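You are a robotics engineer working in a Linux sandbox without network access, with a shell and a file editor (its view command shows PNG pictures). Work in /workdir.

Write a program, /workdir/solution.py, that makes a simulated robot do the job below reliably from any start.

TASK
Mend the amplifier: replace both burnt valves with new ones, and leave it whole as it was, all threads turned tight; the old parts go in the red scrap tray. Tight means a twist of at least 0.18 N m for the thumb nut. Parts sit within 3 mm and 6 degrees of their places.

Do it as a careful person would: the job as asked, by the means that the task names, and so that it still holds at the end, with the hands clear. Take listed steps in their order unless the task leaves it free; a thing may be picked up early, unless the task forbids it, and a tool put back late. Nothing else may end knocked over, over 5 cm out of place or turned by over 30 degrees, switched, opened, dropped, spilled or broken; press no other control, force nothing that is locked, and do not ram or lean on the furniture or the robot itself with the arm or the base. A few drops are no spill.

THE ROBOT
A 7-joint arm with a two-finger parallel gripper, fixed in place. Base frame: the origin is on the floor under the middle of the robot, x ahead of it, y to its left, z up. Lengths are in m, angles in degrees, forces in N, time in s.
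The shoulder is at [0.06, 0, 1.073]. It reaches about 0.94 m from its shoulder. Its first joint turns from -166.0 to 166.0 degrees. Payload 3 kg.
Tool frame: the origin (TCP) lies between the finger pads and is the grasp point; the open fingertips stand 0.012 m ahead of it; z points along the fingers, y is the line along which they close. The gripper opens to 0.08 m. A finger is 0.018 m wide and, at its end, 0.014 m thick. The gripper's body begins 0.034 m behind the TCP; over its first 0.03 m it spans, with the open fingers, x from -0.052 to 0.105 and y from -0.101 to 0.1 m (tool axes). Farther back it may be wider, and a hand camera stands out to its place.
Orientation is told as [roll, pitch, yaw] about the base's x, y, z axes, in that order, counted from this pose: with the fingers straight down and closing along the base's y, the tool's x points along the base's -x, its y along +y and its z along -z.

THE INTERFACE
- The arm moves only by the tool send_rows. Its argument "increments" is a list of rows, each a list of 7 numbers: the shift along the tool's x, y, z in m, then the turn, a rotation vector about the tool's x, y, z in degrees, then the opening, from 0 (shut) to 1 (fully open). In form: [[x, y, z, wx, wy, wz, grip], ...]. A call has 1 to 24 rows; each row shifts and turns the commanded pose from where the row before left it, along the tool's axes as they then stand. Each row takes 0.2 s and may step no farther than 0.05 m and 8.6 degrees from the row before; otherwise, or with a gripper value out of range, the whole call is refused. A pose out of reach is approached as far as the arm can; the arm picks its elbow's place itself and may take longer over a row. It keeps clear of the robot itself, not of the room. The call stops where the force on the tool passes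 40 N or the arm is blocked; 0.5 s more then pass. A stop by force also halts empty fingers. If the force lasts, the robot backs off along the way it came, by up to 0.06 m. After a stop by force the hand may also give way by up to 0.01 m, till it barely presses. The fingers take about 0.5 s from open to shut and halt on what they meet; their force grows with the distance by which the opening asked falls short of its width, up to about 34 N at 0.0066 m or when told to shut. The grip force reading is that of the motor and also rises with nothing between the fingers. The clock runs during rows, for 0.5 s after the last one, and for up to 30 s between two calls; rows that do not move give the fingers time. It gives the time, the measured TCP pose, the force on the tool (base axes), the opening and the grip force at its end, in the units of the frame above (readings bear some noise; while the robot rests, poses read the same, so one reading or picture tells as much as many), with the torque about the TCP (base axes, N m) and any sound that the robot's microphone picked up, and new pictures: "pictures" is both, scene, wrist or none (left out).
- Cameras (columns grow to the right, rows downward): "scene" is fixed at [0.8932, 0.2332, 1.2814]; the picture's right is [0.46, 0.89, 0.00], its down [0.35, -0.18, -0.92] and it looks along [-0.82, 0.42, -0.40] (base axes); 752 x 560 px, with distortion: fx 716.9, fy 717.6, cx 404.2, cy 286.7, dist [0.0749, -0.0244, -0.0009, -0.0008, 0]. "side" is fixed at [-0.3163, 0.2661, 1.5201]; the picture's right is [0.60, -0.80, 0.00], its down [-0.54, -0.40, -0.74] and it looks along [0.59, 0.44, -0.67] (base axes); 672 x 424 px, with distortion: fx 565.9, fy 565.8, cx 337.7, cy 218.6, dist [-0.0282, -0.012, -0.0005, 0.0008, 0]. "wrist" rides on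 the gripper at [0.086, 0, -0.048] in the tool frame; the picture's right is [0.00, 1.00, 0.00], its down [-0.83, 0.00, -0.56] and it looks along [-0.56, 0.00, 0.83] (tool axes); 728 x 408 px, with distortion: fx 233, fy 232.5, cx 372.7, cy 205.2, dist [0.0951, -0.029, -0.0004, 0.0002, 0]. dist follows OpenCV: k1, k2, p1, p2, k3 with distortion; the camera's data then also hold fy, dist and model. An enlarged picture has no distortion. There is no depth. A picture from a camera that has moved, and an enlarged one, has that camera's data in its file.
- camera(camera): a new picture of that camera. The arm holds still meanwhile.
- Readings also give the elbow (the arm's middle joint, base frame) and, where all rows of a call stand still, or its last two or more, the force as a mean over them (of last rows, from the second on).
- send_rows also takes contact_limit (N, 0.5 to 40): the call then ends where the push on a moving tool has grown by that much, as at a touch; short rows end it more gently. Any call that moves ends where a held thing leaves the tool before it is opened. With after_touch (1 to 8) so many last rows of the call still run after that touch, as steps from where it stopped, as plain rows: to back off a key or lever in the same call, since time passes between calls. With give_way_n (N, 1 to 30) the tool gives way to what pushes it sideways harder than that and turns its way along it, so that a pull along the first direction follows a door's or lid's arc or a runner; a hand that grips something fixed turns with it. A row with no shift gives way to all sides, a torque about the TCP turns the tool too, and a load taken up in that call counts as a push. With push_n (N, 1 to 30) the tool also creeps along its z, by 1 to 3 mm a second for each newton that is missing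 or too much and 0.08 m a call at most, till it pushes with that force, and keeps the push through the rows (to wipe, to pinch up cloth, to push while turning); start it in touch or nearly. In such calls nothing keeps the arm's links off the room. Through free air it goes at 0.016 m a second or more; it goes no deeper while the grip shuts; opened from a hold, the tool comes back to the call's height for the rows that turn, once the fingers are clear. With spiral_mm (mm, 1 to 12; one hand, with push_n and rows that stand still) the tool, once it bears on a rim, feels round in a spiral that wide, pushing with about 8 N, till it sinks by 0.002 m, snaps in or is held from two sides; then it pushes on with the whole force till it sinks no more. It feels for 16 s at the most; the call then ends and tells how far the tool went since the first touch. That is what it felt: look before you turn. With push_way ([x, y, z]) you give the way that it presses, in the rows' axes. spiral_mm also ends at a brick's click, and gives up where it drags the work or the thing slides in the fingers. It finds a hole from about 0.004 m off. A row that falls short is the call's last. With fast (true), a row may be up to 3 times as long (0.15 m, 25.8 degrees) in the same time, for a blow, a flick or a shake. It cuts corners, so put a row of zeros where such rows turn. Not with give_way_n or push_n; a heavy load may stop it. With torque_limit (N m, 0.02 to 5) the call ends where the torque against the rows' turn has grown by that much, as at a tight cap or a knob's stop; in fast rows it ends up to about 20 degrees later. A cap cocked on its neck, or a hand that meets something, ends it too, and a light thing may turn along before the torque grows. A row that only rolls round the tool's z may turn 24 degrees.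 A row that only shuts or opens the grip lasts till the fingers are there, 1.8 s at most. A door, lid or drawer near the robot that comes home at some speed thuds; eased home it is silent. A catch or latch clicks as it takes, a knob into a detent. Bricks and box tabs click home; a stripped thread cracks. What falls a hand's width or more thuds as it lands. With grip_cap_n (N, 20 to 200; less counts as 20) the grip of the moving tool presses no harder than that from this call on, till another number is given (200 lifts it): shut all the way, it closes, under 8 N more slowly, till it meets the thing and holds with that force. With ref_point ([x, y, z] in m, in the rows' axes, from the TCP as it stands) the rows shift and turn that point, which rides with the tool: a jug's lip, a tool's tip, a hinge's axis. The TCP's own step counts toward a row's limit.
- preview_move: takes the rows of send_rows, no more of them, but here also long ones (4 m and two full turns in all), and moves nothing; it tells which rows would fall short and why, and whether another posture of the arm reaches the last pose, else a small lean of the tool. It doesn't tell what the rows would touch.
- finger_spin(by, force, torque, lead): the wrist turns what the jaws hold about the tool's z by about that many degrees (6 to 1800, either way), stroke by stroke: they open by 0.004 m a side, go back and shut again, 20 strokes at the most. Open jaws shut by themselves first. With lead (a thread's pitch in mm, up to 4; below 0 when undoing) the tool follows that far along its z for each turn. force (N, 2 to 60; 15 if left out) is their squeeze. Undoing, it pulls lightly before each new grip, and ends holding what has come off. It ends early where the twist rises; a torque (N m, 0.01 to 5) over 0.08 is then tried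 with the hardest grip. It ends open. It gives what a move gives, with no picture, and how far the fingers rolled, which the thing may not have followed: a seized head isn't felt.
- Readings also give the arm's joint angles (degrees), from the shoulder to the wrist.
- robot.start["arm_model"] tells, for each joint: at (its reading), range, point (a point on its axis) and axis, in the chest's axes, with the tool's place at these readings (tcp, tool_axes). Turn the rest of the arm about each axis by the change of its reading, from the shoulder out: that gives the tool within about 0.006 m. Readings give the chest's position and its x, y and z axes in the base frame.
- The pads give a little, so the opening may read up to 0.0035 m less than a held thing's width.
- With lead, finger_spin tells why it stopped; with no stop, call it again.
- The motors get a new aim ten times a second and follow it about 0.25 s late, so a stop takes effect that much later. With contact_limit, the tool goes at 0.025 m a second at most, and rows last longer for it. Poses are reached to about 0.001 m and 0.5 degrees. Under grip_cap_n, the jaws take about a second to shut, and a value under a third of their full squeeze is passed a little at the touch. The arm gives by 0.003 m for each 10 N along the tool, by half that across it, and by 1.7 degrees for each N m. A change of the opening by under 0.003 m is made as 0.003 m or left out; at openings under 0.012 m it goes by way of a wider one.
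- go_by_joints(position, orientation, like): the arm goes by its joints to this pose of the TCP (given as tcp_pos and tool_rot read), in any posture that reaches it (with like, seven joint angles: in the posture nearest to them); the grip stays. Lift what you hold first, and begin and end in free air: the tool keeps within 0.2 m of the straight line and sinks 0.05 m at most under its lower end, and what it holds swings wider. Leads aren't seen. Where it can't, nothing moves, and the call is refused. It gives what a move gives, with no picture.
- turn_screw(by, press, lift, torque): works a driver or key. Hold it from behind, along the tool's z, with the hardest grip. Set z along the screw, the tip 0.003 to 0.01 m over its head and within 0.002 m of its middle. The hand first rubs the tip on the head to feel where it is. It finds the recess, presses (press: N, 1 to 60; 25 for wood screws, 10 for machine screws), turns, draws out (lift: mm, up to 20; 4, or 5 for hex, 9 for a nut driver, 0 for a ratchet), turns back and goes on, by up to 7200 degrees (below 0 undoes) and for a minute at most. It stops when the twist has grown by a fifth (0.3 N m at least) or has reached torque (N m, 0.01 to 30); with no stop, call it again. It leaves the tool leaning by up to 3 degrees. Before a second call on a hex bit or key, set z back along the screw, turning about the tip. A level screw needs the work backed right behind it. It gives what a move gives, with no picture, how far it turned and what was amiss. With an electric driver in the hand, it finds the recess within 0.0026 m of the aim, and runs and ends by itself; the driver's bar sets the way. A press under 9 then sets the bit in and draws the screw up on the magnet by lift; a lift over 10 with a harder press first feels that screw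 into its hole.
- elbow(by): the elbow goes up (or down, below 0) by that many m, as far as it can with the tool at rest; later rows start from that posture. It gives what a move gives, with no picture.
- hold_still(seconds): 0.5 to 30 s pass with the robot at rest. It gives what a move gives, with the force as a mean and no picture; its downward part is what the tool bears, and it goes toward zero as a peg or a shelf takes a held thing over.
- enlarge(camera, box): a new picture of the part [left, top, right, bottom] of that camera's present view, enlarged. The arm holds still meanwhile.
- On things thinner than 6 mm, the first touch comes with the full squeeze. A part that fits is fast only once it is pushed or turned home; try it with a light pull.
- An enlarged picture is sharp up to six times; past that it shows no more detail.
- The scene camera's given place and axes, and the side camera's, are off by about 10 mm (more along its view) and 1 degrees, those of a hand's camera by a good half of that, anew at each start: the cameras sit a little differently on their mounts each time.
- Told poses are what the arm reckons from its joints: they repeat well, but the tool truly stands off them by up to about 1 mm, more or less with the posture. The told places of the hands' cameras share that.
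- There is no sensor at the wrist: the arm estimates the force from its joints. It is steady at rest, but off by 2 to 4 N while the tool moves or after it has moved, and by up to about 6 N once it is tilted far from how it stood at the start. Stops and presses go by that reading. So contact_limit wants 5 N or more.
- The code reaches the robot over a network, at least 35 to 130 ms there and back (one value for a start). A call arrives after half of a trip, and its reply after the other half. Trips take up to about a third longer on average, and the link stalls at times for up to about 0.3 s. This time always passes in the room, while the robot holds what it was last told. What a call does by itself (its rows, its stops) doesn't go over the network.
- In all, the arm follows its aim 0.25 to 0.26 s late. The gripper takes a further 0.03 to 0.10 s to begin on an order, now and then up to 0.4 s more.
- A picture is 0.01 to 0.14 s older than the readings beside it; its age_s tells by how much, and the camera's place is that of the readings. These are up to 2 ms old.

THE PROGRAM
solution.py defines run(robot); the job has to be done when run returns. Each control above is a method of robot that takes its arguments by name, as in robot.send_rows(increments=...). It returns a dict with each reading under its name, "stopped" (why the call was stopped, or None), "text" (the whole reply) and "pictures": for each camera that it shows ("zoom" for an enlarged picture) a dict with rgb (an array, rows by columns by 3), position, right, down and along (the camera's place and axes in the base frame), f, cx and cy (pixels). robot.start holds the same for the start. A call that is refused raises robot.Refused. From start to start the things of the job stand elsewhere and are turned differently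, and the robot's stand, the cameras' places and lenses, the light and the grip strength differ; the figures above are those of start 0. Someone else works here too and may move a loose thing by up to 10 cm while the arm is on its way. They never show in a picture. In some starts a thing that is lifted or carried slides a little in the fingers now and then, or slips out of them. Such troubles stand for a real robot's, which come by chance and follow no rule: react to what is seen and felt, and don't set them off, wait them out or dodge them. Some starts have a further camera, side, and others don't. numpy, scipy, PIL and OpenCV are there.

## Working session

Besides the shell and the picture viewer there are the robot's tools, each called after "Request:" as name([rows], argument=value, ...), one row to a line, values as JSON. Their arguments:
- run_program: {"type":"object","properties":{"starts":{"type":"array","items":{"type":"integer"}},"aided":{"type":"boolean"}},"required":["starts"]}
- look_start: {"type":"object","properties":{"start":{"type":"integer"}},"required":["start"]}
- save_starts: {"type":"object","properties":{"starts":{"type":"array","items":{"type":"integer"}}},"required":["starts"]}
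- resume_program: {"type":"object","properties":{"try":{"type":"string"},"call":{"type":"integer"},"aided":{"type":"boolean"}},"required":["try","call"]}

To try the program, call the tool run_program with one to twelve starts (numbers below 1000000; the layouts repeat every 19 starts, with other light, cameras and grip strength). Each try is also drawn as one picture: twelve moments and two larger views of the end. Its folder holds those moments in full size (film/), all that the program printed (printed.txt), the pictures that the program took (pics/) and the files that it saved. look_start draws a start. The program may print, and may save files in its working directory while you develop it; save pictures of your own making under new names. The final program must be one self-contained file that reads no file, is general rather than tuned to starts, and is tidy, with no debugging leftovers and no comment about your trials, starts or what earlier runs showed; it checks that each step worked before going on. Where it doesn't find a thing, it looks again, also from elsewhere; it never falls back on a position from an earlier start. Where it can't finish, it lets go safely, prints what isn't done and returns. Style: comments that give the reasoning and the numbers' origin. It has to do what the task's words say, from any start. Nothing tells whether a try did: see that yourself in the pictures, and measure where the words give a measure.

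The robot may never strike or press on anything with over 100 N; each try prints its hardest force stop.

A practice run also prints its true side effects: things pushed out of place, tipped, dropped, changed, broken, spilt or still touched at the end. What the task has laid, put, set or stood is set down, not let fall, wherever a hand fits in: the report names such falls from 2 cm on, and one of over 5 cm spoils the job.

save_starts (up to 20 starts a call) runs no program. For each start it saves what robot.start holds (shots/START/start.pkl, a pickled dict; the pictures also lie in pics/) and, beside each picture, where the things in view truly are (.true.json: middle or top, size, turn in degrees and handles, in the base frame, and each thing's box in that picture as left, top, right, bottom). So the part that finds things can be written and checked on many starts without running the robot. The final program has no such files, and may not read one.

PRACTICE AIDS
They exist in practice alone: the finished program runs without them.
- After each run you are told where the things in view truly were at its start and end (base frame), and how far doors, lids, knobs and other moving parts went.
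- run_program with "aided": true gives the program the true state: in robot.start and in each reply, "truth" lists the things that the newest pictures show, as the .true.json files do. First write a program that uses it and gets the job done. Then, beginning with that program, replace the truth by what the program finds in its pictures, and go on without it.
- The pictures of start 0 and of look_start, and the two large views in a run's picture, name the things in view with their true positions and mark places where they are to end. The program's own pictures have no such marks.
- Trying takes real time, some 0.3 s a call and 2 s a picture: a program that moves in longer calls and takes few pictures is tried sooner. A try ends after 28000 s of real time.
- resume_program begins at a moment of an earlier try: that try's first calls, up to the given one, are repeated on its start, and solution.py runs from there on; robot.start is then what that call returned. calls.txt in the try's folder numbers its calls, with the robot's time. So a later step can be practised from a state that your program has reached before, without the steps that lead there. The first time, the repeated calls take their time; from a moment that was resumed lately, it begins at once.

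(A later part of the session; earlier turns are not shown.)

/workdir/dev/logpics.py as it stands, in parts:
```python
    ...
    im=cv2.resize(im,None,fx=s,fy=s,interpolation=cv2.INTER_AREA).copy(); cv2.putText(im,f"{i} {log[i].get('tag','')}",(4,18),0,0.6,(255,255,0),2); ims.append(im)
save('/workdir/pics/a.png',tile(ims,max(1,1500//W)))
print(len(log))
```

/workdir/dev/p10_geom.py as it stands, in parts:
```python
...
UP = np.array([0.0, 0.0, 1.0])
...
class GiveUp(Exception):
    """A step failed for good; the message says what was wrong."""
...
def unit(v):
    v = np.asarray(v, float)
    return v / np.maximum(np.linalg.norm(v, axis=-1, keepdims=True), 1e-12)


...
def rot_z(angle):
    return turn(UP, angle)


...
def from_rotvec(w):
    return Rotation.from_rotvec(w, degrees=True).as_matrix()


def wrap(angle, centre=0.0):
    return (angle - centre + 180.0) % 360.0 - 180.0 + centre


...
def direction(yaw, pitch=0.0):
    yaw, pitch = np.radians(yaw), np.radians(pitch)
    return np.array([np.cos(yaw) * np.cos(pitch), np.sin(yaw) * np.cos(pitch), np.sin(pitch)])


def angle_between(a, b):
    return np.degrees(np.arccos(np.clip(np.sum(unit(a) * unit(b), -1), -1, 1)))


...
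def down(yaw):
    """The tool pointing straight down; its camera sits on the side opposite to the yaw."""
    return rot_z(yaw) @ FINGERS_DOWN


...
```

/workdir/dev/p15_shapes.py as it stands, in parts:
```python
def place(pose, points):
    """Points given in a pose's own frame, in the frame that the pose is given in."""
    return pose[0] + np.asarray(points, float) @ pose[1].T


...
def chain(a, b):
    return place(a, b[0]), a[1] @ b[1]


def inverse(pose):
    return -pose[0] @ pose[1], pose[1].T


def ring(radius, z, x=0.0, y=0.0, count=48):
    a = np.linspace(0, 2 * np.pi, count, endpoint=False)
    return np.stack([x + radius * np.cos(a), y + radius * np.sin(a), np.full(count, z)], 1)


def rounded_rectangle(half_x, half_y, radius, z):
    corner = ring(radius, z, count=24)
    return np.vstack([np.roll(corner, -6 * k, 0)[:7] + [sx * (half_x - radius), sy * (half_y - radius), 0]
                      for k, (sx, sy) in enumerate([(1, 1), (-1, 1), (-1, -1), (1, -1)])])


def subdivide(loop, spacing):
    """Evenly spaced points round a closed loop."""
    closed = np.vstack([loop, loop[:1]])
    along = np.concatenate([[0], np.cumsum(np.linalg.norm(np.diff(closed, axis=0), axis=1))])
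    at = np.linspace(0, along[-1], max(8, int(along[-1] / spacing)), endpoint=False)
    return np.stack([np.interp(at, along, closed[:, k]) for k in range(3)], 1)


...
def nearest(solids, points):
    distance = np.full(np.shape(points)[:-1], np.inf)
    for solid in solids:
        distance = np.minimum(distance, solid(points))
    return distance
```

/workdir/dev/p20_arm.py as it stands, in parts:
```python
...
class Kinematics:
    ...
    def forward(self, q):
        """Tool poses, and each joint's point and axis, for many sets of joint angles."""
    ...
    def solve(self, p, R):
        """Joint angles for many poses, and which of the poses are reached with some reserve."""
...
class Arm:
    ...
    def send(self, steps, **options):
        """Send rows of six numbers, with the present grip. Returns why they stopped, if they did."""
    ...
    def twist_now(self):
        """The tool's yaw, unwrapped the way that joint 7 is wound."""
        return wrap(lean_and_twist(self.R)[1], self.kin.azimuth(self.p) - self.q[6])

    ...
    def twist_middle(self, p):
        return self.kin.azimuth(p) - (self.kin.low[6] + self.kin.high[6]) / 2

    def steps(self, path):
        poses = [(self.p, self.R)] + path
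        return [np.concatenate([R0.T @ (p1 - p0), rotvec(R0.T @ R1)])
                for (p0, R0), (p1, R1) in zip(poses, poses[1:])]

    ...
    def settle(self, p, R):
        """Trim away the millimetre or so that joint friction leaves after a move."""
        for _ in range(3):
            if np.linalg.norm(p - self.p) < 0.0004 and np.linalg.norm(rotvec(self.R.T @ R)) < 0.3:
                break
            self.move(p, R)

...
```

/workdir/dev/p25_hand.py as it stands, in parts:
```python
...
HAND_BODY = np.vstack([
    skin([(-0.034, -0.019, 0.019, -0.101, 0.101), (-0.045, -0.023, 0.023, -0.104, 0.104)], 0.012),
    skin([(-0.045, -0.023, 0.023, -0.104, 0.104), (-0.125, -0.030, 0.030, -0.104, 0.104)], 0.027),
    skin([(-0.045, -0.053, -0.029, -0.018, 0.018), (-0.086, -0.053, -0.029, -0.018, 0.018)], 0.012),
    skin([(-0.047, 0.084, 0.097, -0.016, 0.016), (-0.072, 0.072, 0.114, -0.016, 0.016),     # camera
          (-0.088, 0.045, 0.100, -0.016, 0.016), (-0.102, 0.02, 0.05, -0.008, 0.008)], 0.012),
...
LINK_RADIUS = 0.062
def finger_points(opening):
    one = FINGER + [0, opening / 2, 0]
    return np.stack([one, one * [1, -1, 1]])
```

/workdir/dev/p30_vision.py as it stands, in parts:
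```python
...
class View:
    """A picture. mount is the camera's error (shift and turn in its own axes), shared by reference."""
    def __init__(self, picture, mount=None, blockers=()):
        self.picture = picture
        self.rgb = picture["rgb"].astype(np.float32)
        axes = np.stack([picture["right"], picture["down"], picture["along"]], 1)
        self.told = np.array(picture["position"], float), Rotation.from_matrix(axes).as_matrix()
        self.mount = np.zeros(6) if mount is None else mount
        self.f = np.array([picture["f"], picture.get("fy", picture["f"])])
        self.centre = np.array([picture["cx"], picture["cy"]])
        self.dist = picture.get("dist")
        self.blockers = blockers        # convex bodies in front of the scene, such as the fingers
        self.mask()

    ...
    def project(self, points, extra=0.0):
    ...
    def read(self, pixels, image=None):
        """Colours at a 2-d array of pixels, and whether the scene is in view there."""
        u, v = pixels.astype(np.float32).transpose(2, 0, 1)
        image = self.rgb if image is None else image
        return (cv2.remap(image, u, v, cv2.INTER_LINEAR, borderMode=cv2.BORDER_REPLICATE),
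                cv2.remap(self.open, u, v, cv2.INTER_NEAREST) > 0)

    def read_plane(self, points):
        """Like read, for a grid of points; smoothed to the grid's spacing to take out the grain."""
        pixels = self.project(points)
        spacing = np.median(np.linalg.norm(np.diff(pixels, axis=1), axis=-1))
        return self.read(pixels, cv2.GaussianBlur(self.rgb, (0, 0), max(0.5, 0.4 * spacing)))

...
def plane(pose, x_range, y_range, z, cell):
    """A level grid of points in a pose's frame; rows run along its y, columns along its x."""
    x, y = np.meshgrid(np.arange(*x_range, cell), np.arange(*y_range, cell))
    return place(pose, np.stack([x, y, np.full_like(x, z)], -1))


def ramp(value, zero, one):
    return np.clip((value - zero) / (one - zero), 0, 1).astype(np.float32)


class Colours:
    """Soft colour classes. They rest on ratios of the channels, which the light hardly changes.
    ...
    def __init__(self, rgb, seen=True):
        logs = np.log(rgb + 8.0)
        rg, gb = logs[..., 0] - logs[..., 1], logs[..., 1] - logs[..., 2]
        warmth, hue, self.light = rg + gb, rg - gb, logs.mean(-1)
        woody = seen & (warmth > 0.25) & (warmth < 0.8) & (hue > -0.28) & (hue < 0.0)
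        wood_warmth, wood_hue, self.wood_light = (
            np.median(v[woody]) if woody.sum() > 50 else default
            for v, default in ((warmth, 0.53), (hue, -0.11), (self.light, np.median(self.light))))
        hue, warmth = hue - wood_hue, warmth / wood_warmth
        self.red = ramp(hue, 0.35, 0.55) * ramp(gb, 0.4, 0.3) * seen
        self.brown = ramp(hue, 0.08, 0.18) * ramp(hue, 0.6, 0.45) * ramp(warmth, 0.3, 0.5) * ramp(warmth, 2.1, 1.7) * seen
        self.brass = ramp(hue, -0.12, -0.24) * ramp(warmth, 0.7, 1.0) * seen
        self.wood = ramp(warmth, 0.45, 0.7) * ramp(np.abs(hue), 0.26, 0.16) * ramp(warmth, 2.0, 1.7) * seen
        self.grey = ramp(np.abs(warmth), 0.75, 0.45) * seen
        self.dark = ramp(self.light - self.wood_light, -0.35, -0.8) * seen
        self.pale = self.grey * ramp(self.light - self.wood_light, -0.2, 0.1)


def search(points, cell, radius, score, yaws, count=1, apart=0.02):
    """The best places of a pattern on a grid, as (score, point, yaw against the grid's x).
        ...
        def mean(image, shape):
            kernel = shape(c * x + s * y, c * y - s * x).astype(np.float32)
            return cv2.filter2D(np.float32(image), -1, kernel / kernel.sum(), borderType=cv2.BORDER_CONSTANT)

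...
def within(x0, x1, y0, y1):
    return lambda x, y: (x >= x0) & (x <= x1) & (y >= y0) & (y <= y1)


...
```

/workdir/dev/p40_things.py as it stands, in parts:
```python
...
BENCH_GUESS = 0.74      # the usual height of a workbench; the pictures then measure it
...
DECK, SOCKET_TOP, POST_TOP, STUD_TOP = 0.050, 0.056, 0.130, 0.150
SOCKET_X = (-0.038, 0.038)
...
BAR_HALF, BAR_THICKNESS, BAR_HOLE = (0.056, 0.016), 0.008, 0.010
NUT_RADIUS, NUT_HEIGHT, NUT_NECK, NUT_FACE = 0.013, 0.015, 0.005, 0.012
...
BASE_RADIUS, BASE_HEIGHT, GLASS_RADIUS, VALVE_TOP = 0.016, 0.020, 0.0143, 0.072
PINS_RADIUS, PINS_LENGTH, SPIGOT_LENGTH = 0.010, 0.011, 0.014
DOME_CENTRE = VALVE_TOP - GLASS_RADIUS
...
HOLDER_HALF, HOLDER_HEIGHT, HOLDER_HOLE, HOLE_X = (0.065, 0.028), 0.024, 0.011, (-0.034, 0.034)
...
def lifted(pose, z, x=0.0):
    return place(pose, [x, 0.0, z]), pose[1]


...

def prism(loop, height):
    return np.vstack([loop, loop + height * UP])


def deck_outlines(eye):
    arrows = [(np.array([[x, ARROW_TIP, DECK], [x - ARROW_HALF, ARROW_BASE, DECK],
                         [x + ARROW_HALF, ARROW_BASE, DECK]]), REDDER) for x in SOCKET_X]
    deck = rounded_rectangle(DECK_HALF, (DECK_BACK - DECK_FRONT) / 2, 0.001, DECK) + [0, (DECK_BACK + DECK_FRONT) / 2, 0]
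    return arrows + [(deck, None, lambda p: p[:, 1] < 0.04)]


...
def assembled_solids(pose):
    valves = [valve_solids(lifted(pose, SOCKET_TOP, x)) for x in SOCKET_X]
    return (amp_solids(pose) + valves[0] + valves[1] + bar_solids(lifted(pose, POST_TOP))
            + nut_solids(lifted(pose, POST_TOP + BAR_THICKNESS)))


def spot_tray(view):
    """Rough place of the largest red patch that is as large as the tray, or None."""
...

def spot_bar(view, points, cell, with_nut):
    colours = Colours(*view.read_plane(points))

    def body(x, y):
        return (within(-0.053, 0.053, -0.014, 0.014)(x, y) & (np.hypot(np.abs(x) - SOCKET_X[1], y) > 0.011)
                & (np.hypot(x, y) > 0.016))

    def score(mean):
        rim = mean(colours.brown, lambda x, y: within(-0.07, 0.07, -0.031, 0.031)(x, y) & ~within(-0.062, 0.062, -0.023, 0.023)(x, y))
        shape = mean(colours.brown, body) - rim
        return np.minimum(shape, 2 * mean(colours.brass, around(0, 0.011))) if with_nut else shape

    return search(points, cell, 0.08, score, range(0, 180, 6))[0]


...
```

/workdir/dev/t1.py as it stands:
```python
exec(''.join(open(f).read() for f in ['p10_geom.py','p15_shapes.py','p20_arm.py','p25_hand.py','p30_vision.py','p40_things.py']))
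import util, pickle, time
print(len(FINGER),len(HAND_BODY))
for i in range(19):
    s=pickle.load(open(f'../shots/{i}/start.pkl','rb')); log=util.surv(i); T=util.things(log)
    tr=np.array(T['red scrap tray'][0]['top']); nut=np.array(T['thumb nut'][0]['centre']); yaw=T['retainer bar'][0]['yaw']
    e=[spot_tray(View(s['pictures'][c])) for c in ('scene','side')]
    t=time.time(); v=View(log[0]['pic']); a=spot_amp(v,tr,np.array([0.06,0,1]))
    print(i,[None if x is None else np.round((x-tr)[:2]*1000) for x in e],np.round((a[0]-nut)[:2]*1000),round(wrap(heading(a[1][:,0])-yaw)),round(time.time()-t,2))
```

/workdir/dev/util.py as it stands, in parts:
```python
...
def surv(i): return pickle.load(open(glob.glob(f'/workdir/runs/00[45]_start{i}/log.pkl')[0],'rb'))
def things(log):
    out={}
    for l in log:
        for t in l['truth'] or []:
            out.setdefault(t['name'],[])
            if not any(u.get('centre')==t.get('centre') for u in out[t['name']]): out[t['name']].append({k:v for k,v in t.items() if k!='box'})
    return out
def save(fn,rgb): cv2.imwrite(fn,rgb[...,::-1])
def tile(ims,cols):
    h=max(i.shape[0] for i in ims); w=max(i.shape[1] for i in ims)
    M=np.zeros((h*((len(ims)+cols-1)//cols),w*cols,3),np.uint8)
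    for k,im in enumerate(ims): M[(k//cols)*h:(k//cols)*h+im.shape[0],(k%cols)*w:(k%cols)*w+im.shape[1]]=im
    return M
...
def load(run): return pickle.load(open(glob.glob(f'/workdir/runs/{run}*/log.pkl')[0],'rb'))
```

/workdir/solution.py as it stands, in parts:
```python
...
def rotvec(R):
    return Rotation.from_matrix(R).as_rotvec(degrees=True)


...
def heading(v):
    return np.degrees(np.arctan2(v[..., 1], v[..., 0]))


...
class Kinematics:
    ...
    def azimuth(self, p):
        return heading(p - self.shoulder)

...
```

```bash
cd /workdir/dev; cat > t2.py <<'E'
from util import *
ims=[]
for i in (0,4,12,13,14,18):
    log=surv(i)
    im=log[3]['pic']['rgb'].copy(); cv2.putText(im,str(i),(4,24),0,0.9,(255,255,0),2); ims.append(im)
save('/workdir/pics/a.png',tile(ims,2))
print(json.dumps(things(surv(13)),indent=0)[:3000].replace('\n',' '))
E
python3 t2.py
```

```text
{ "retainer bar": [ { "name": "retainer bar", "centre": [ 0.315, 0.513, 0.874 ], "size": [ 0.112, 0.032, 0.008 ], "yaw": -45.0, "tilt": 0, "foot_top_z": [ 0.87, 0.878 ] } ], "power valve": [ { "name": "power valve", "centre": [ 0.623, 0.362, 0.761 ], "size": [ 0.032, 0.032, 0.086 ], "yaw": -2.0, "tilt": 101, "foot_top_z": [ 0.736, 0.785 ] }, { "name": "power valve", "centre": [ 0.505, 0.333, 0.755 ], "size": [ 0.032, 0.032, 0.086 ], "yaw": 36.0, "tilt": 92, "foot_top_z": [ 0.735, 0.776 ] } ], "thumb nut": [ { "name": "thumb nut", "centre": [ 0.315, 0.513, 0.885 ], "size": [ 0.026, 0.026, 0.015 ], "yaw": -45.0, "tilt": 0, "foot_top_z": [ 0.878, 0.893 ] } ], "burnt valve": [ { "name": "burnt valve", "centre": [ 0.288, 0.54, 0.829 ], "size": [ 0.032, 0.032, 0.086 ], "yaw": -45.0, "tilt": 0, "foot_top_z": [ 0.786, 0.872 ] }, { "name": "burnt valve", "centre": [ 0.342, 0.486, 0.829 ], "size": [ 0.032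, 0.032, 0.086 ], "yaw": -45.0, "tilt": 0, "foot_top_z": [ 0.786, 0.872 ] } ], "red scrap tray": [ { "name": "red scrap tray", "top": [ 0.426, 0.249, 0.744 ], "size": [ 0.16, 0.114 ], "yaw": 138.0 } ], "leaflet": [ { "name": "leaflet", "centre": [ 0.539, 0.611, 0.882 ], "size": [ 0.42, 0.155, 0.283 ], "yaw": -44.0, "tilt": 0, "foot_top_z": [ 0.74, 1.023 ] } ], "amplifier chassis": [ { "name": "amplifier chassis", "centre": [ 0.339, 0.537, 0.815 ], "size": [ 0.3, 0.174, 0.15 ], "yaw": -45.0, "tilt": 0, "foot_top_z": [ 0.74, 0.89 ] } ], "valve holder": [ { "name": "valve holder", "centre": [ 0.52, 0.383, 0.752 ], "size": [ 0.13, 0.056, 0.024 ], "yaw": -44.0, "tilt": 0, "foot_top_z": [ 0.74, 0.764 ] } ], "scrap tray": [ { "name": "scrap tray", "centre": [ 0.426, 0.249, 0.756 ], "size": [ 0.17, 0.125, 0.032 ], "yaw": -42.0, "tilt": 0, "foot_top_z": [ 0.74, 0.772 ] } ], "neck pickup": [ { "name": "neck pickup", "centre": [ 0.735, 0.24, 0.761 ], "size": [ 0.03, 0.068, 0.026 ], "yaw": 45.0, "tilt": 0, "foot_top_z": [ 0.748, 0.774 ] } ], "bridge pickup": [ { "name": "bridge pickup", "centre": [ 0.689, 0.194, 0.761 ], "size": [ 0.035, 0.085, 0.026 ], "yaw": 45.0, "tilt": 0, "foot_top_z": [ 0.748, 0.774 ] } ], "large pickup ring": [ { "name": "large pickup ring", "centre": [ 0.64, 0.145, 0.757 ], "size": [ 0.049, 0.101, 0.005 ], "yaw": 45.0, "tilt": 0, "foot_top_z": [ 0.755, 0.76 ] } ], "parts board": [ { "name": "parts board", "centre": [ 0.648, 0.153, 0.749 ], "size": [ 0.14, 0.304, 0.019 ], "yaw": -45.0, "tilt": 0, "foot_top_z": [ 0.74, 0.759 ] } ], "small pickup ring": [ { "name": "small pickup ring", "centre": [ 0.592, 0.097, 0.757 ], "size": [ 0.044, 0.084, 0.005 ], "yaw": 45.0, "tilt": 0, "foot_top_z": [ 0.755, 0.76 ] } ] }
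```

View /workdir/pics/a.png

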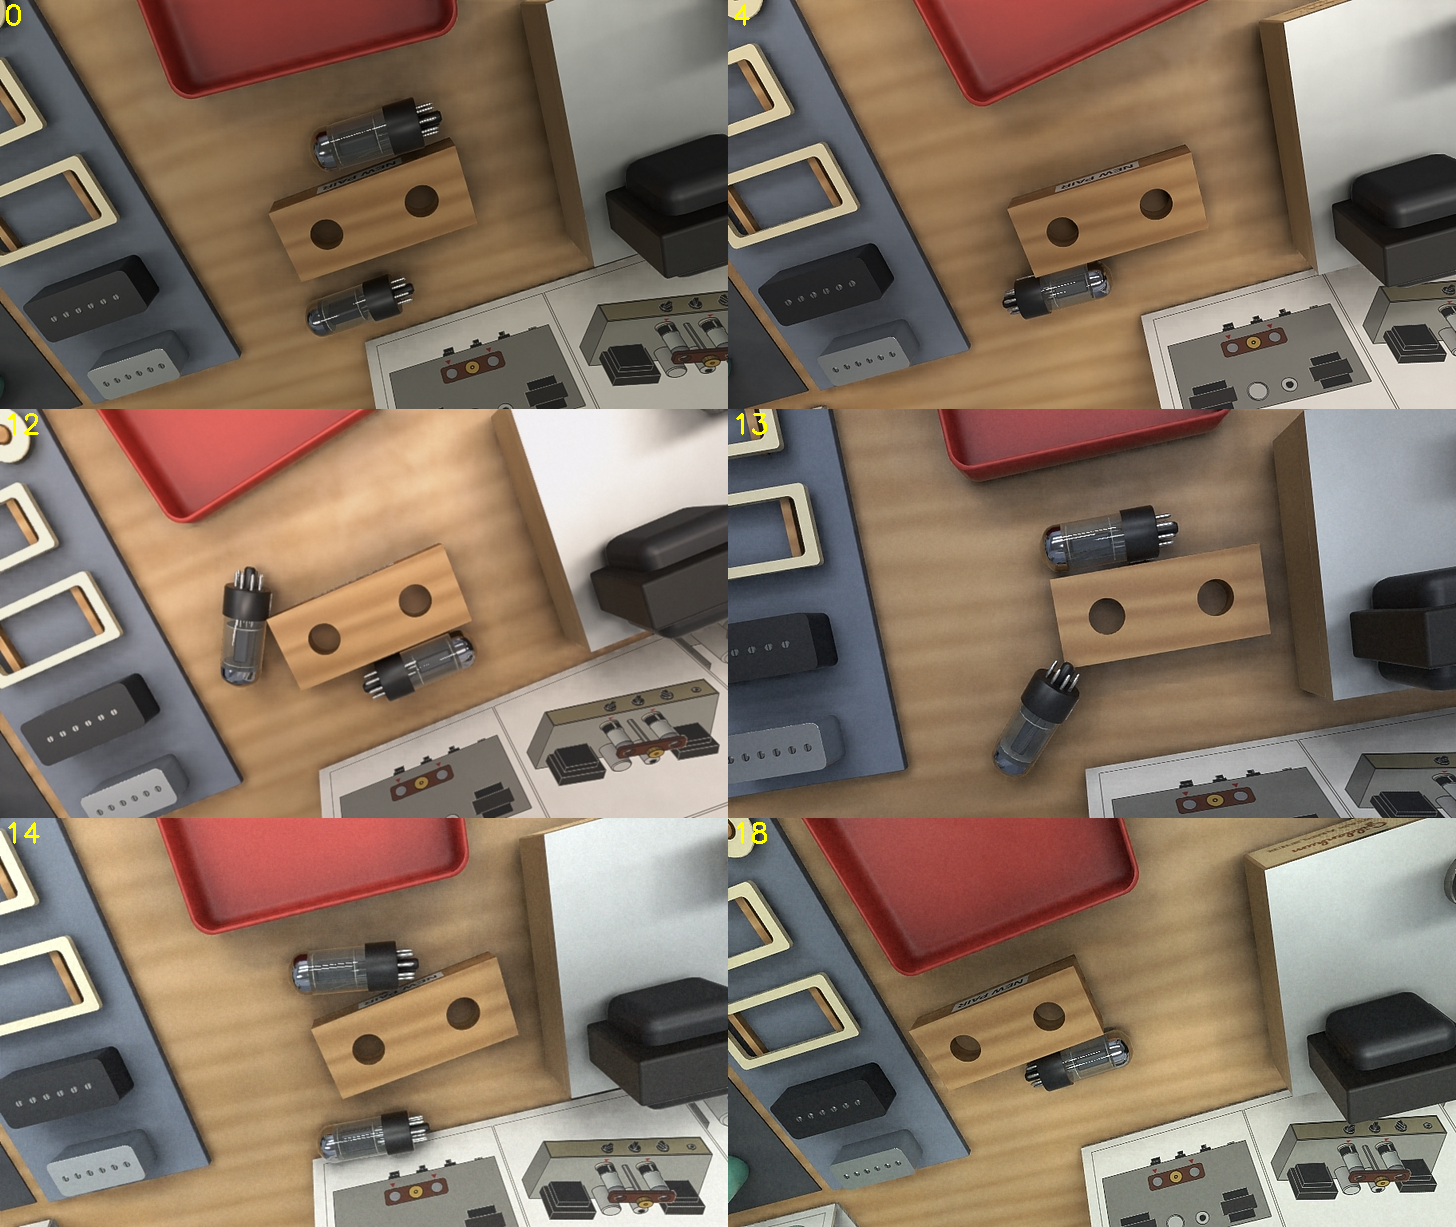

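View /workdir/start0/pics/000_scene.png

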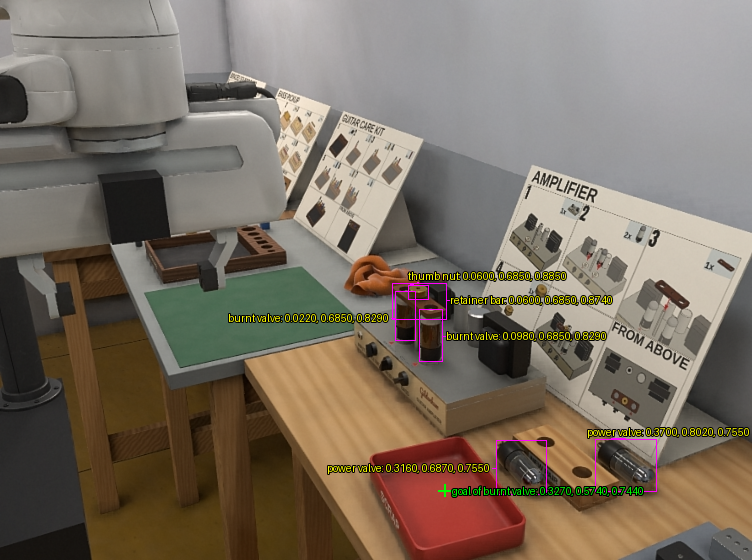

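```bash
cd /workdir/dev; cat > lib.py <<'E'
import glob
exec(''.join(open(f).read() for f in sorted(glob.glob('/workdir/dev/p[0-8][0-9]_*.py'))))
import util, pickle, time, sys
E
cat > t2.py <<'E'
from lib import *
ims=[]
for i in range(19):
    log=util.surv(i); T=util.things(log)
    nut=np.array(T['thumb nut'][0]['centre']); yaw=T['retainer bar'][0]['yaw']
    v=View(log[0]['pic'])
    pts=plane((nut*[1,1,0]+0.74*UP,rot_z(yaw)),(-0.55,0.55),(-0.55,0.55),0.138,0.002)
    rgb,seen=v.read_plane(pts); c=Colours(rgb,seen)
    s=slice(275-40,275+40)
    im=np.hstack([rgb[s,s],np.stack([c.brown[s,s],c.brass[s,s],c.red[s,s]],-1)*255]).astype(np.uint8)
    im=cv2.resize(im,None,fx=2,fy=2); cv2.putText(im,str(i),(4,18),0,0.6,(255,255,0),2); ims.append(im)
    b=rgb[275+3:275+6,275+9:275+12].reshape(-1,3).mean(0); n=rgb[275+3,275+3]
    f=lambda a:np.round([np.log((a[0]+8)/(a[1]+8)),np.log((a[1]+8)/(a[2]+8))],2)
    print(i,np.round(b),f(b),np.round(n),f(n),np.round(spot_bar(v,pts,0.002,True)[0],2))
util.save('/workdir/pics/a.png',util.tile(ims,4))
E
python3 t2.py
```

```text
0 [77. 54. 42.] [0.33 0.22] [67. 44. 13.] [0.36 0.9 ] 0.88
1 [72. 58. 51.] [0.2  0.12] [171. 141.  72.] [0.18 0.62] 0.92
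2 [56. 36. 26.] [0.38 0.26] [123.  99.  51.] [0.2  0.59] 0.87
3 [99. 81. 74.] [0.18 0.08] [153. 139.  81.] [0.09 0.5 ] 0.84
4 [111.  77.  63.] [0.33 0.19] [184. 147.  78.] [0.21 0.59] 0.9
5 [108.  75.  61.] [0.33 0.19] [65. 35.  6.] [0.53 1.11] 0.84
6 [95. 67. 54.] [0.31 0.19] [56. 31.  8.] [0.49 0.87] 0.83
7 [63. 41. 29.] [0.38 0.29] [181. 143.  74.] [0.23 0.61] 0.84
8 [98. 71. 60.] [0.29 0.15] [226. 188. 104.] [0.18 0.56] 0.91
9 [119.  86.  69.] [0.3 0.2] [221. 190. 105.] [0.15 0.56] 0.82
10 [83. 58. 46.] [0.32 0.19] [215. 174.  85.] [0.2  0.67] 0.85
11 [186. 134. 116.] [0.31 0.13] [129.  93.  80.] [0.31 0.13] 0.74
12 [155. 110.  91.] [0.33 0.17] [242. 229. 165.] [0.06 0.32] 0.21
13 [100.  74.  64.] [0.28 0.12] [66. 39. 14.] [0.46 0.75] 0.86
14 [95. 71. 53.] [0.27 0.25] [234. 201. 109.] [0.15 0.58] 0.9
15 [118.  89.  73.] [0.27 0.18] [147. 117.  54.] [0.22 0.69] 0.82
16 [102.  75.  65.] [0.28 0.14] [158. 132.  71.] [0.17 0.57] 0.86
17 [104.  84.  74.] [0.2  0.11] [71. 53. 42.] [0.27 0.2 ] 0.84
18 [78. 54. 39.] [0.33 0.28] [182. 163.  96.] [0.11 0.5 ] 0.91
```

View /workdir/pics/a.png

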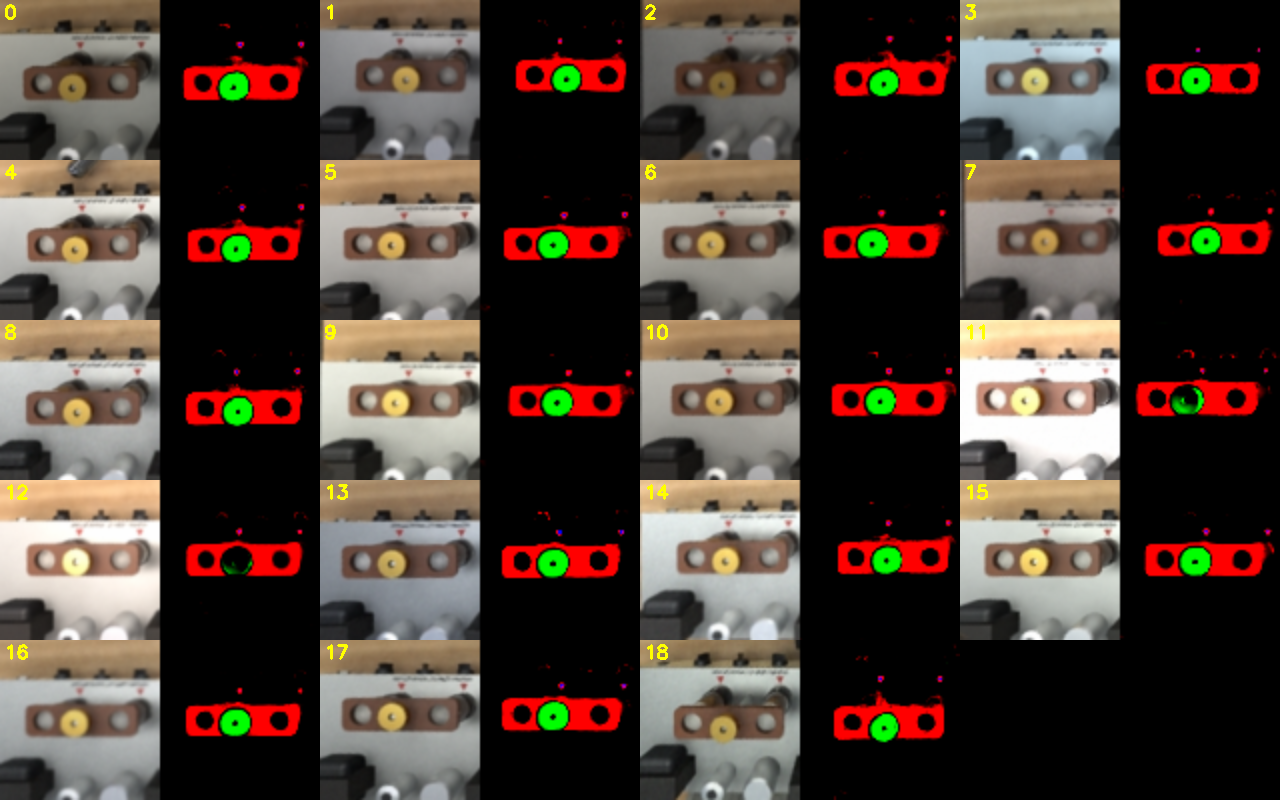

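```bash
cd /workdir/dev; python3 - <<'E'
import re
s=open('p40_things.py').read()
i=s.index('def spot_bar')
s=s[:i]+'''def spot_bar(view, points, cell):
    """The bar is a brown strip with a hole at either end."""
    brown = Colours(*view.read_plane(points)).brown

    def holes(x, y):
        return np.hypot(np.abs(x) - SOCKET_X[1], y) < 0.007

    def body(x, y):
        return (within(-0.053, 0.053, -0.014, 0.014)(x, y) & (np.hypot(x, y) > 0.018)
                & (np.hypot(np.abs(x) - SOCKET_X[1], y) > 0.011))

    def rim(x, y):
        return within(-0.07, 0.07, -0.031, 0.031)(x, y) & ~within(-0.062, 0.062, -0.023, 0.023)(x, y)

    return search(points, cell, 0.08, lambda mean: mean(brown, body) - mean(brown, rim) - mean(brown, holes) / 2,
                  range(0, 180, 6))[0]


def spot_amp(view, near, shoulder):
    """Rough pose of the amplifier, from the bar on top of it; its front faces the robot."""
    top = POST_TOP + BAR_THICKNESS
    points = plane((near * [1, 1, 0] + BENCH_GUESS * UP, np.eye(3)), (-0.55, 0.55), (-0.55, 0.55), top, 0.002)
    score, point, yaw = spot_bar(view, points, 0.002)
    if score < 0.55:
        return None
    back = direction(yaw + 90) @ (point - shoulder) > 0
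    return point - top * UP, rot_z(yaw if back else yaw + 180)
'''
open('p40_things.py','w').write(s)
s=open('p30_vision.py').read()
s=s.replace("ramp(hue, -0.12, -0.24) * ramp(warmth, 0.7, 1.0)","ramp(hue, -0.06, -0.18) * ramp(warmth, 0.45, 0.65)")
open('p30_vision.py','w').write(s)
E
cat > p50_motion.py <<'E'

# ---------------------------------------------------------------------------------------------
# Getting about: a model of the bench that every move and every viewpoint is checked against.
# ---------------------------------------------------------------------------------------------

class Scene:
    """Where things are. A thing's name is its kind, with a number if there are several."""

    def __init__(self):
        self.bench = BENCH_GUESS
        self.poses = {}
        self.clutter = []       # solids for whatever else stands on the bench

    def solids(self, *without):
        solids = [lambda points: points[..., 2] - self.bench] if "bench" not in without else []
        for name, pose in self.poses.items():
            if name not in without:
                solids += SOLIDS[kind(name)](pose)
        return solids + (self.clutter if "clutter" not in without else [])


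class Mover(Arm):
    def __init__(self, robot):
        super().__init__(robot)
        self.scene = Scene()
        self.mount = np.zeros(6)
        self.held = None        # name of the thing in the hand
        self.in_hand = None     # and its pose in the tool frame

    def gaps(self, p, R, points, solids):
        """For each of many tool poses, the least distance of the tool's points from the solids."""
        return nearest(solids, p[:, None] + points @ R.transpose(0, 2, 1)).min(1)

    def body_gaps(self, p, R, solids):
        """The same for the hand's body and the arm's links; minus infinity where it is out of reach."""
        q, reached = self.kin.solve(p, R)
        joints = self.kin.forward(q)[2]
        links = np.concatenate([np.linspace(joints[:, 3], joints[:, 5], 8, axis=1),
                                np.linspace(joints[:, 5], joints[:, 6], 3, axis=1)], 1)
        gaps = np.minimum(nearest(solids, links).min(1) - LINK_RADIUS, self.gaps(p, R, HAND_BODY, solids))
        return np.where(reached, gaps, -np.inf)

    def tips(self):
        """Points of the fingers and of what they hold."""
        points = finger_points(self.opening).reshape(-1, 3)
        return np.vstack([points, place(self.in_hand, SKINS[kind(self.held)])]) if self.held else points

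    def clearances(self, poses):
        p, R = (np.array(column) for column in zip(*poses))
        solids = self.scene.solids()
        return np.minimum(self.gaps(p, R, self.tips(), solids), self.body_gaps(p, R, solids))

    def route(self, p, R):
        """A free path to a pose, or None. Low ways come first: what slips then has less far to fall."""
        start, goal = (self.p, self.R), (p, R)
        first, last = self.clearances([start, goal])
        first = max(first, -0.002)
        inward = unit((self.kin.shoulder - (self.p + p) / 2) * [1, 1, 0])
        ways = [[goal]]
        for pull_in in (0.0, 0.06, 0.15):
            for height in self.scene.bench + np.array([0.06, 0.09, 0.13, 0.18, 0.23, 0.28, 0.34]):
                rise, fall = ((q + max(0, height - q[2]) * UP, turned) for q, turned in (start, goal))
                ways.append([rise, fall, goal] if not pull_in else
                            [rise, (rise[0] + pull_in * inward, self.R), (fall[0] + pull_in * inward, R), fall, goal])
        for way in ways:
            path = self.path(way, step=0.012, angle=6.0)
            points = np.array([pose[0] for pose in path])
            # The arm cuts corners, so 15 mm are kept, except near ends that are closer by design.
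            needed = np.minimum(0.015, np.minimum(first + 0.1 * np.linalg.norm(points - self.p, axis=1),
                                                  last + 0.1 * np.linalg.norm(points - p, axis=1)) - 0.002)
            if np.all(self.clearances(path) > needed):
                return way
        return None

    def travel(self, p, R):
        way = self.route(p, R)
        if way is None:
            raise GiveUp("there is no free way for the arm")
        return self.follow(way)

    def follow(self, way):
        stopped = self.send(self.steps(self.path(way, step=0.025 if self.held else 0.04)))
        if not stopped:
            self.settle(*way[-1])
        return stopped

    def picture(self, target=None, radius=0.0):
        """The hand camera's view; with a target, enlarged to that radius round it."""
        fingers = place((self.p, self.R), finger_points(self.opening))
        blockers = list(fingers) + ([place((self.p, self.R), place(self.in_hand, SKINS[kind(self.held)]))]
                                    if self.held else [])
        if target is None:
            return View(self.robot.camera(camera="wrist")["pictures"]["wrist"], self.mount, blockers)
        lens = self.lens_at(self.p, self.R)
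        around_it = target + radius * np.vstack([np.eye(3), -np.eye(3)]) @ lens.pose()[1].T
        pixels = lens.project(around_it)
        size = np.array(lens.rgb.shape[1::-1])
        half = size / 2 * np.clip((np.ptp(pixels, axis=0) / size).max(), 1 / 6, 1)   # sharp up to 6 times
        middle = np.clip((pixels.min(0) + pixels.max(0)) / 2, half, size - half)
        reply = self.robot.enlarge(camera="wrist", box=[int(v) for v in (*(middle - half), *(middle + half))])
        return View(reply["pictures"]["zoom"], self.mount, blockers)

    def lens_at(self, p, R):
        """The hand camera as it would stand at a tool pose."""
        view = View(self.robot.start["pictures"]["wrist"], self.mount)
        view.told = chain((p, R), self.camera)
        return view

    def viewpoint(self, target, radius, distance, azimuth, elevation, yaw=None, lean=(0.0, 0.0, 0.0)):
        """A way to a pose that shows the target from about that side, or None.

        All figures are wishes; reach, obstacles and the picture's borders overrule them.
        """
        wish = direction(azimuth, elevation)
        ways = unit([wish + [x, y, 0] for x in np.arange(-3, 4) * 0.2 for y in np.arange(-3, 4) * 0.2])
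        eyes = np.concatenate([target + ways * distance * k for k in (1.0, 1.25, 1.6)])
        eye_cost = np.concatenate([angle_between(ways, wish) / 10 + k for k in (0, 1.5, 4)])
        solids = self.scene.solids()
        sight = np.linspace(target + radius * unit(eyes - target), eyes, 25, axis=1)
        eye_cost[nearest(solids, sight).min(1) < 0] += 20
        outward = np.cross(-UP, unit((target - self.kin.shoulder) * [1, 1, 0]))
        leans = [(np.add(lean, k * outward), abs(k) / 12) for k in (0, 15, 30, 45, -15)]
        yaws = np.arange(0, 360, 15.0)
        wished_yaw = self.twist_now() if yaw is None else wrap(yaw, self.twist_middle(target))
        yaw_cost = np.abs(wrap(yaws, self.twist_middle(target)) - wished_yaw) / (90 if yaw is None else 15)
        R = np.array([from_rotvec(w) @ down(a) for w, _ in leans for a in yaws])
        cost = eye_cost[:, None] + np.concatenate([yaw_cost + c for _, c in leans])
        seen = np.einsum("ei,rij->erj", target - eyes, R @ self.camera[1])
        # The target belongs between the picture's top and the fingers, 40 and 22 degrees off its middle.
        spread = np.degrees(np.arctan(radius / np.linalg.norm(target - eyes, axis=1)))[:, None]
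        row, column = (np.degrees(np.arctan2(seen[..., k], seen[..., 2])) for k in (1, 0))
        lowest = -12 if self.held else 22
        cost += (np.maximum(0, spread - 40 - row) + np.maximum(0, row + spread - lowest)) / 2 + (column / 25) ** 2
        order = np.argsort(cost, axis=None)[:1500]
        for batch in np.split(order, 30):
            e, r = np.unravel_index(batch, cost.shape)
            poses = list(zip(eyes[e] - R[r] @ self.camera[0], R[r]))
            for k in np.flatnonzero(self.clearances(poses) > 0.02)[:3]:
                way = self.route(*poses[k])
                if way:
                    return way
        return None

    def look(self, target, radius, distance=0.2, azimuth=0.0, elevation=90.0, **wishes):
        way = self.viewpoint(target, radius, distance, azimuth, elevation, **wishes)
        if way is None:
            raise GiveUp("no place to look from is within reach")
        self.follow(way)
        return self.picture(target, radius)
E
python3 - <<'E'
s=open('/workdir/dev/p50_motion.py').read()
s=s.replace("""        self.mount = np.zeros(6)
""","""        self.camera = chain(inverse((self.p, self.R)), View(robot.start["pictures"]["wrist"]).told)
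        self.mount = np.zeros(6)
""")
open('/workdir/dev/p50_motion.py','w').write(s)
s=open('/workdir/dev/p40_things.py').read()
s=s.replace('''def prism(loop''','''SOLIDS = dict(amp=amp_solids, bar=bar_solids, nut=nut_solids, old=valve_solids, new=valve_solids,
              holder=holder_solids, tray=tray_solids, card=card_solids)


def kind(name):
    return name.split()[0]


def prism(loop''')
s=s.replace('''def deck_outlines''','''GLASS_SKIN = np.vstack([ring(GLASS_RADIUS, BASE_HEIGHT)] + [
    ring(GLASS_RADIUS * np.cos(a), DOME_CENTRE + GLASS_RADIUS * np.sin(a)) for a in np.radians(np.arange(0, 90, 12))])
VALVE_SKIN = np.vstack([ring(r, z, count=12) for r, z in (
    (0.004, -SPIGOT_LENGTH), (PINS_RADIUS, -PINS_LENGTH), (BASE_RADIUS, 0), (BASE_RADIUS, 0.01),
    (BASE_RADIUS, BASE_HEIGHT), (GLASS_RADIUS, 0.033), (GLASS_RADIUS, 0.045), (GLASS_RADIUS, DOME_CENTRE),
    (0.010, VALVE_TOP - 0.004), (0.003, VALVE_TOP))])
SKINS = dict(old=VALVE_SKIN, new=VALVE_SKIN, nut=prism(ring(NUT_RADIUS, 0, count=12), NUT_HEIGHT),
             bar=prism(subdivide(rounded_rectangle(*BAR_HALF, 0.002, 0), 0.008), BAR_THICKNESS),
             holder=prism(subdivide(rounded_rectangle(*HOLDER_HALF, 0.001, 0), 0.008), HOLDER_HEIGHT))


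def deck_outlines''')
open('/workdir/dev/p40_things.py','w').write(s)
E
python3 t1.py; python3 - <<'E'
import pickle,numpy as np
for i in range(19):
    s=pickle.load(open(f'/workdir/shots/{i}/start.pkl','rb')); print(i,s['tcp_pos'],s['tool_rot'],list(s['pictures']), s['pictures']['wrist']['rgb'].shape, round(s['pictures']['wrist']['f']))
E
```

```text
109 475
0 [array([ 28., -12.]), array([-4., -2.])] [-1.  1.] 0 1.13
1 [array([5., 2.]), array([0., 9.])] [  3. -10.] 3 1.11
2 [array([ 45., -20.]), array([ 8., 12.])] [-2. -8.] 0 1.09
3 [array([3., 6.]), array([11., -5.])] [-1. -1.] -3 1.11
4 [array([-23.,  10.]), array([0., 5.])] [3. 1.] -3 1.11
5 [array([6., 7.]), array([-4., 16.])] [0. 2.] -3 1.1
6 [array([-18.,  23.]), array([-14.,   6.])] [0. 1.] -3 1.11
7 [array([ 15., -14.]), array([-9., -9.])] [ 7. -9.] -3 1.13
8 [array([10., 11.]), array([ 1., -6.])] [7. 3.] 3 1.14
9 [array([-11.,   3.]), array([-3., -3.])] [ 2. -3.] 3 1.08
10 [array([11., 13.]), array([4., 1.])] [-2. -6.] 0 1.07
11 [array([ 1., 11.]), array([ 1., -8.])] [-5.  1.] 3 1.08
12 [array([ 28., -24.]), array([2., 0.])] [ 1. -2.] 3 1.08
13 [array([  1., -21.]), array([1., 2.])] [-1.  2.] -3 1.05
14 [array([7., 1.]), array([-14.,   5.])] [  4. -10.] -3 1.06
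15 [array([-25.,  59.]), array([-0., -2.])] [-1. -1.] 3 1.08
16 [array([  9., -11.]), array([-58.,  38.])] [-1.  0.] 3 1.12
17 [array([ 3., -9.]), array([14.,  4.])] [-6. -4.] 3 1.14
18 [array([-41.,  11.]), array([ 2., -8.])] [ 6. -5.] 3 1.1
0 [0.4178, 0.2796, 1.1031] [0.0, 0.0, 0.0] ['scene', 'wrist', 'side'] (408, 728, 3) 233
1 [0.4063, 0.3681, 1.0973] [-0.1, 0.0, 0.2] ['scene', 'wrist', 'side'] (408, 728, 3) 233
2 [0.457, -0.1981, 1.1551] [0.0, 0.0, 0.1] ['scene', 'wrist', 'side'] (408, 728, 3) 233
3 [0.275, 0.458, 1.1428] [0.1, 0.0, -0.1] ['scene', 'wrist', 'side'] (408, 728, 3) 233
4 [0.4344, -0.013, 1.1016] [0.0, 0.0, 0.0] ['scene', 'wrist', 'side'] (408, 728, 3) 233
5 [0.1483, 0.3738, 1.161] [0.0, 0.0, 0.0] ['scene', 'wrist', 'side'] (408, 728, 3) 233
6 [-0.0321, 0.4307, 1.0785] [0.0, 0.0, 0.0] ['scene', 'wrist', 'side'] (408, 728, 3) 233
7 [0.4368, 0.2113, 1.0732] [0.0, 0.0, 0.0] ['scene', 'wrist', 'side'] (408, 728, 3) 233
8 [0.225, 0.405, 1.0972] [-0.1, 0.1, 0.0] ['scene', 'wrist', 'side'] (408, 728, 3) 233
9 [0.4416, 0.3033, 1.0771] [0.0, 0.0, 0.0] ['scene', 'wrist', 'side'] (408, 728, 3) 233
10 [0.3744, 0.0937, 1.1334] [0.0, 0.0, 0.1] ['scene', 'wrist', 'side'] (408, 728, 3) 233
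11 [0.0714, 0.4692, 1.1455] [0.0, 0.0, 0.0] ['scene', 'wrist', 'side'] (408, 728, 3) 233
12 [0.3809, 0.2757, 1.0793] [0.0, 0.0, 0.0] ['scene', 'wrist', 'side'] (408, 728, 3) 233
13 [0.4463, 0.171, 1.1461] [0.0, 0.0, 0.0] ['scene', 'wrist', 'side'] (408, 728, 3) 233
14 [0.4245, 0.232, 1.1777] [-0.1, 0.1, -0.1] ['scene', 'wrist', 'side'] (408, 728, 3) 233
15 [0.241, 0.4356, 1.1687] [0.0, 0.0, 0.0] ['scene', 'wrist', 'side'] (408, 728, 3) 233
16 [0.3646, 0.2772, 1.0762] [0.0, 0.0, -0.1] ['scene', 'wrist', 'side'] (408, 728, 3) 233
17 [0.0852, 0.5091, 1.159] [0.0, 0.0, 0.0] ['scene', 'wrist', 'side'] (408, 728, 3) 233
18 [0.3503, 0.3359, 1.105] [0.0, 0.0, 0.0] ['scene', 'wrist', 'side'] (408, 728, 3) 233
```

```bash
cd /workdir; df -h . | tail -1; du -sh runs shots; ls runs/009_start13 runs/009_start13/pics | head -40; head -c 900 runs/009_start13/calls.txt; cat runs/009_start13/pics/$(ls runs/009_start13/pics | grep zoom.json | head -1)
```

```text
/dev/vda        252G  1.8G   80G   3% /
340M	runs
83M	shots
runs/009_start13:
calls.txt
film
film.png
log.pkl
log.txt
pics
printed.txt
solution.py

runs/009_start13/pics:
015_scene.json
015_scene.png
019_zoom.json
019_zoom.png
034_zoom.json
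034_zoom.png
036_zoom.json
036_zoom.png
051_zoom.json
051_zoom.png
062_zoom.json
062_zoom.png
063_zoom.json
063_zoom.png
064_zoom.json
064_zoom.png
1 2.9 s send_rows
2 4.3 s send_rows
3 5.1 s send_rows
4 69.6 s finger_spin
5 69.7 s enlarge
6 141.5 s finger_spin
7 141.6 s enlarge
8 185.8 s finger_spin
9 185.9 s camera
10 187.1 s send_rows
11 192.6 s send_rows
12 194.9 s send_rows
13 195.0 s enlarge
14 196.6 s send_rows
15 198.2 s send_rows
16 200.3 s send_rows
17 201.3 s send_rows
18 203.1 s send_rows
19 206.3 s send_rows
20 207.1 s send_rows
21 208.7 s send_rows
22 209.4 s send_rows
23 210.2 s send_rows
24 211.0 s send_rows
25 212.7 s send_rows
26 212.7 s enlarge
27 215.1 s send_rows
28 215.2 s enlarge
29 217.0 s send_rows
30 218.6 s send_rows
31 221.5 s send_rows
32 222.4 s send_rows
33 224.2 s send_rows
34 228.6 s send_rows
35 229.4 s send_rows
36 231.0 s send_rows
37 231.8 s send_rows
38 232.6 s send_rows
39 233.4 s send_rows
40 234.4 s send_rows
41 234.5 s enlarge
42 235.7 s send_rows
43 236.9 s send_rows
44 238.1 s send_rows
45{"position": [0.2544, 0.4522, 0.9881], "right": [-0.7134, 0.7008, -0.0004], "down": [0.5779, 0.5884, 0.5656], "along": [0.3965, 0.4033, -0.8247], "f": 712.6, "cx": 364.5, "cy": 43.4, "age_s": 0.078}
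```

```bash
cd /workdir/dev; cat > tape.py <<'E'

# ---- development harness (not part of the final program) ----
import pickle as _pk, time as _time, traceback as _tb
_SKIP=('time','tcp_pos','tool_rot','wrist_force','torque','opening','grasp_force','joint angles','elbow','chest position','chest axes','joints allow a turn about the tool\'s z of','mean force','stops so far','stopped','truth')
_LOGFILE='log.txt'
def say(*a):
    with open(_LOGFILE,'a') as f: print(*[np.round(x,4).tolist() if isinstance(x,(np.ndarray,np.floating,float)) else x for x in a],file=f)
def read_tape(path):
    out=[]
    with open(path,'rb') as f:
        while True:
            try: out.append(_pk.load(f))
            except EOFError: return out
class Tape:
    def __init__(self,robot,old=None,upto=0,out='tape.pkl'):
        self._r=robot; self._old=old; self._upto=upto; self.n=0; self._f=open(out,'wb') if out else None
        self.start=old[0][2] if old else robot.start
        self.Refused=robot.Refused if robot else Exception
        self.last=self.start; self._dump(('start',{},self.start))
    def _dump(self,x):
        if self._f: _pk.dump(x,self._f); self._f.flush()
    def __getattr__(self,name):
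        def call(**k):
            if name=='preview_move' and self._r: return self._r.preview_move(**k)
            self.n+=1
            if self.n<=self._upto:
                if self.n>=len(self._old): raise SystemExit('tape ended')
                n0,k0,r=self._old[self.n]
                if n0!=name: raise SystemExit(f'tape differs at {self.n}: {n0} vs {name}')
            else:
                try: r=getattr(self._r,name)(**k)
                except self.Refused as e:
                    say(self.n,name,'REFUSED',str(e)[:200]); self.n-=1; raise
            self._dump((name,k,r)); self.last=r
            a={x:(f'{len(v)}r' if x=='increments' else np.round(v,3).tolist() if not isinstance(v,str) else v) for x,v in k.items()}
            if name in('camera','enlarge'): say(f'#{self.n}',name,*a.values())
            else:
                extra=[l[:170] for l in r['text'].split('\n') if l.strip() and l.split(':')[0] not in _SKIP]
                say(f'#{self.n}',name[:6],*[f'{x[:7]}={v}' if x!='increments' else v for x,v in a.items()],'t%.0f'%r['time'],r['tcp_pos'],np.round(r['tool_rot']).astype(int).tolist(),'F',np.round(r['wrist_force']).astype(int).tolist(),'o',r['opening'],round(r['grasp_force']),'q',np.round(r['joint angles']).astype(int).tolist(),r['stopped'] or '',*extra)
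            return r
        return call
RESUME=None
_run=run
def run(robot):
    global TAPE
    TAPE=Tape(robot,read_tape(f'/workdir/runs/{RESUME[0]}/tape.pkl'),RESUME[1]) if RESUME else Tape(robot)
    try: _run(TAPE)
    except Exception:
        say(_tb.format_exc()); print(_tb.format_exc()[-600:])
E
cat > build.sh <<'E'
#!/bin/bash
# build.sh MAIN [run call]: development build
cd /workdir/dev
cat p[0-8][0-9]_*.py $1 tape.py > ../solution.py
if [ -n "$2" ]; then echo "RESUME=('$(basename $(ls -d ../runs/$2*))',$3)" >> ../solution.py; fi
python3 -m py_compile ../solution.py && wc -l ../solution.py
E
chmod +x build.sh
cat > e8.py <<'E'

def find_amp(m):
    sh=m.kin.shoulder
    trays=[spot_tray(View(p)) for n,p in m.robot.start['pictures'].items() if n!='wrist']
    trays=[t for t in trays if t is not None]
    tray=trays[0]
    az=m.kin.azimuth(tray)+15
    p=sh*[1,1,0]+0.45*direction(az)+1.15*UP
    m.travel(p,down(az))
    v=m.picture()
    tray=spot_tray(v)
    amp=spot_amp(v,tray,sh)
    return amp,tray
def run(robot):
    m=Mover(robot)
    amp,tray=find_amp(m)
    S=m.scene
    S.poses.update({'amp':amp,'bar':lifted(amp,POST_TOP),'nut':lifted(amp,POST_TOP+BAR_THICKNESS),'old 0':lifted(amp,SOCKET_TOP,SOCKET_X[0]),'old 1':lifted(amp,SOCKET_TOP,SOCKET_X[1]),
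       'card':(place(amp,[0.42,0.14,0]),amp[1])})
    back=heading(amp[1][:,1]); front=back+180
    target=place(amp,[0,-0.005,0.10])
    views=[]
    for az,el,d,yaw,tilt in [(0,75,0.36,0,-20),(0,85,0.2,0,0),(-80,60,0.2,-80,0),(0,45,0.18,0,25),(80,60,0.2,80,0),(170,80,0.22,170,0)]:
        t=_time.time()
        lean=tilt*np.cross(-UP,direction(back+yaw))
        views.append(m.look(target,0.075,d,front+az,el,yaw=back+yaw,lean=lean))
        say('look',_time.time()-t)
    pose,share=fit(views,whole_amp_outlines,amp,[0.02,0.02,0.02,0.1,0.1,5],[0.012,0.006,0.003,0.0015,0.001],assembled_solids(amp),True)
    say(pose[0],rotvec(pose[1]),share,m.mount)
    for x,y,az,el,d,rad in [(0.29,-0.02,0,80,0.33,0.19),(0.29,0.06,0,75,0.22,0.11),(0.29,0.06,70,60,0.22,0.11),(0.29,0.06,-70,65,0.22,0.11),(0.0,-0.12,0,88,0.3,0.2)]:
        t=_time.time()
        m.look(place(amp,[x,y,0.015]),rad,d,front+az,el)
        say('look',_time.time()-t)
E
./build.sh e8.py
```

```text
959 ../solution.py
```

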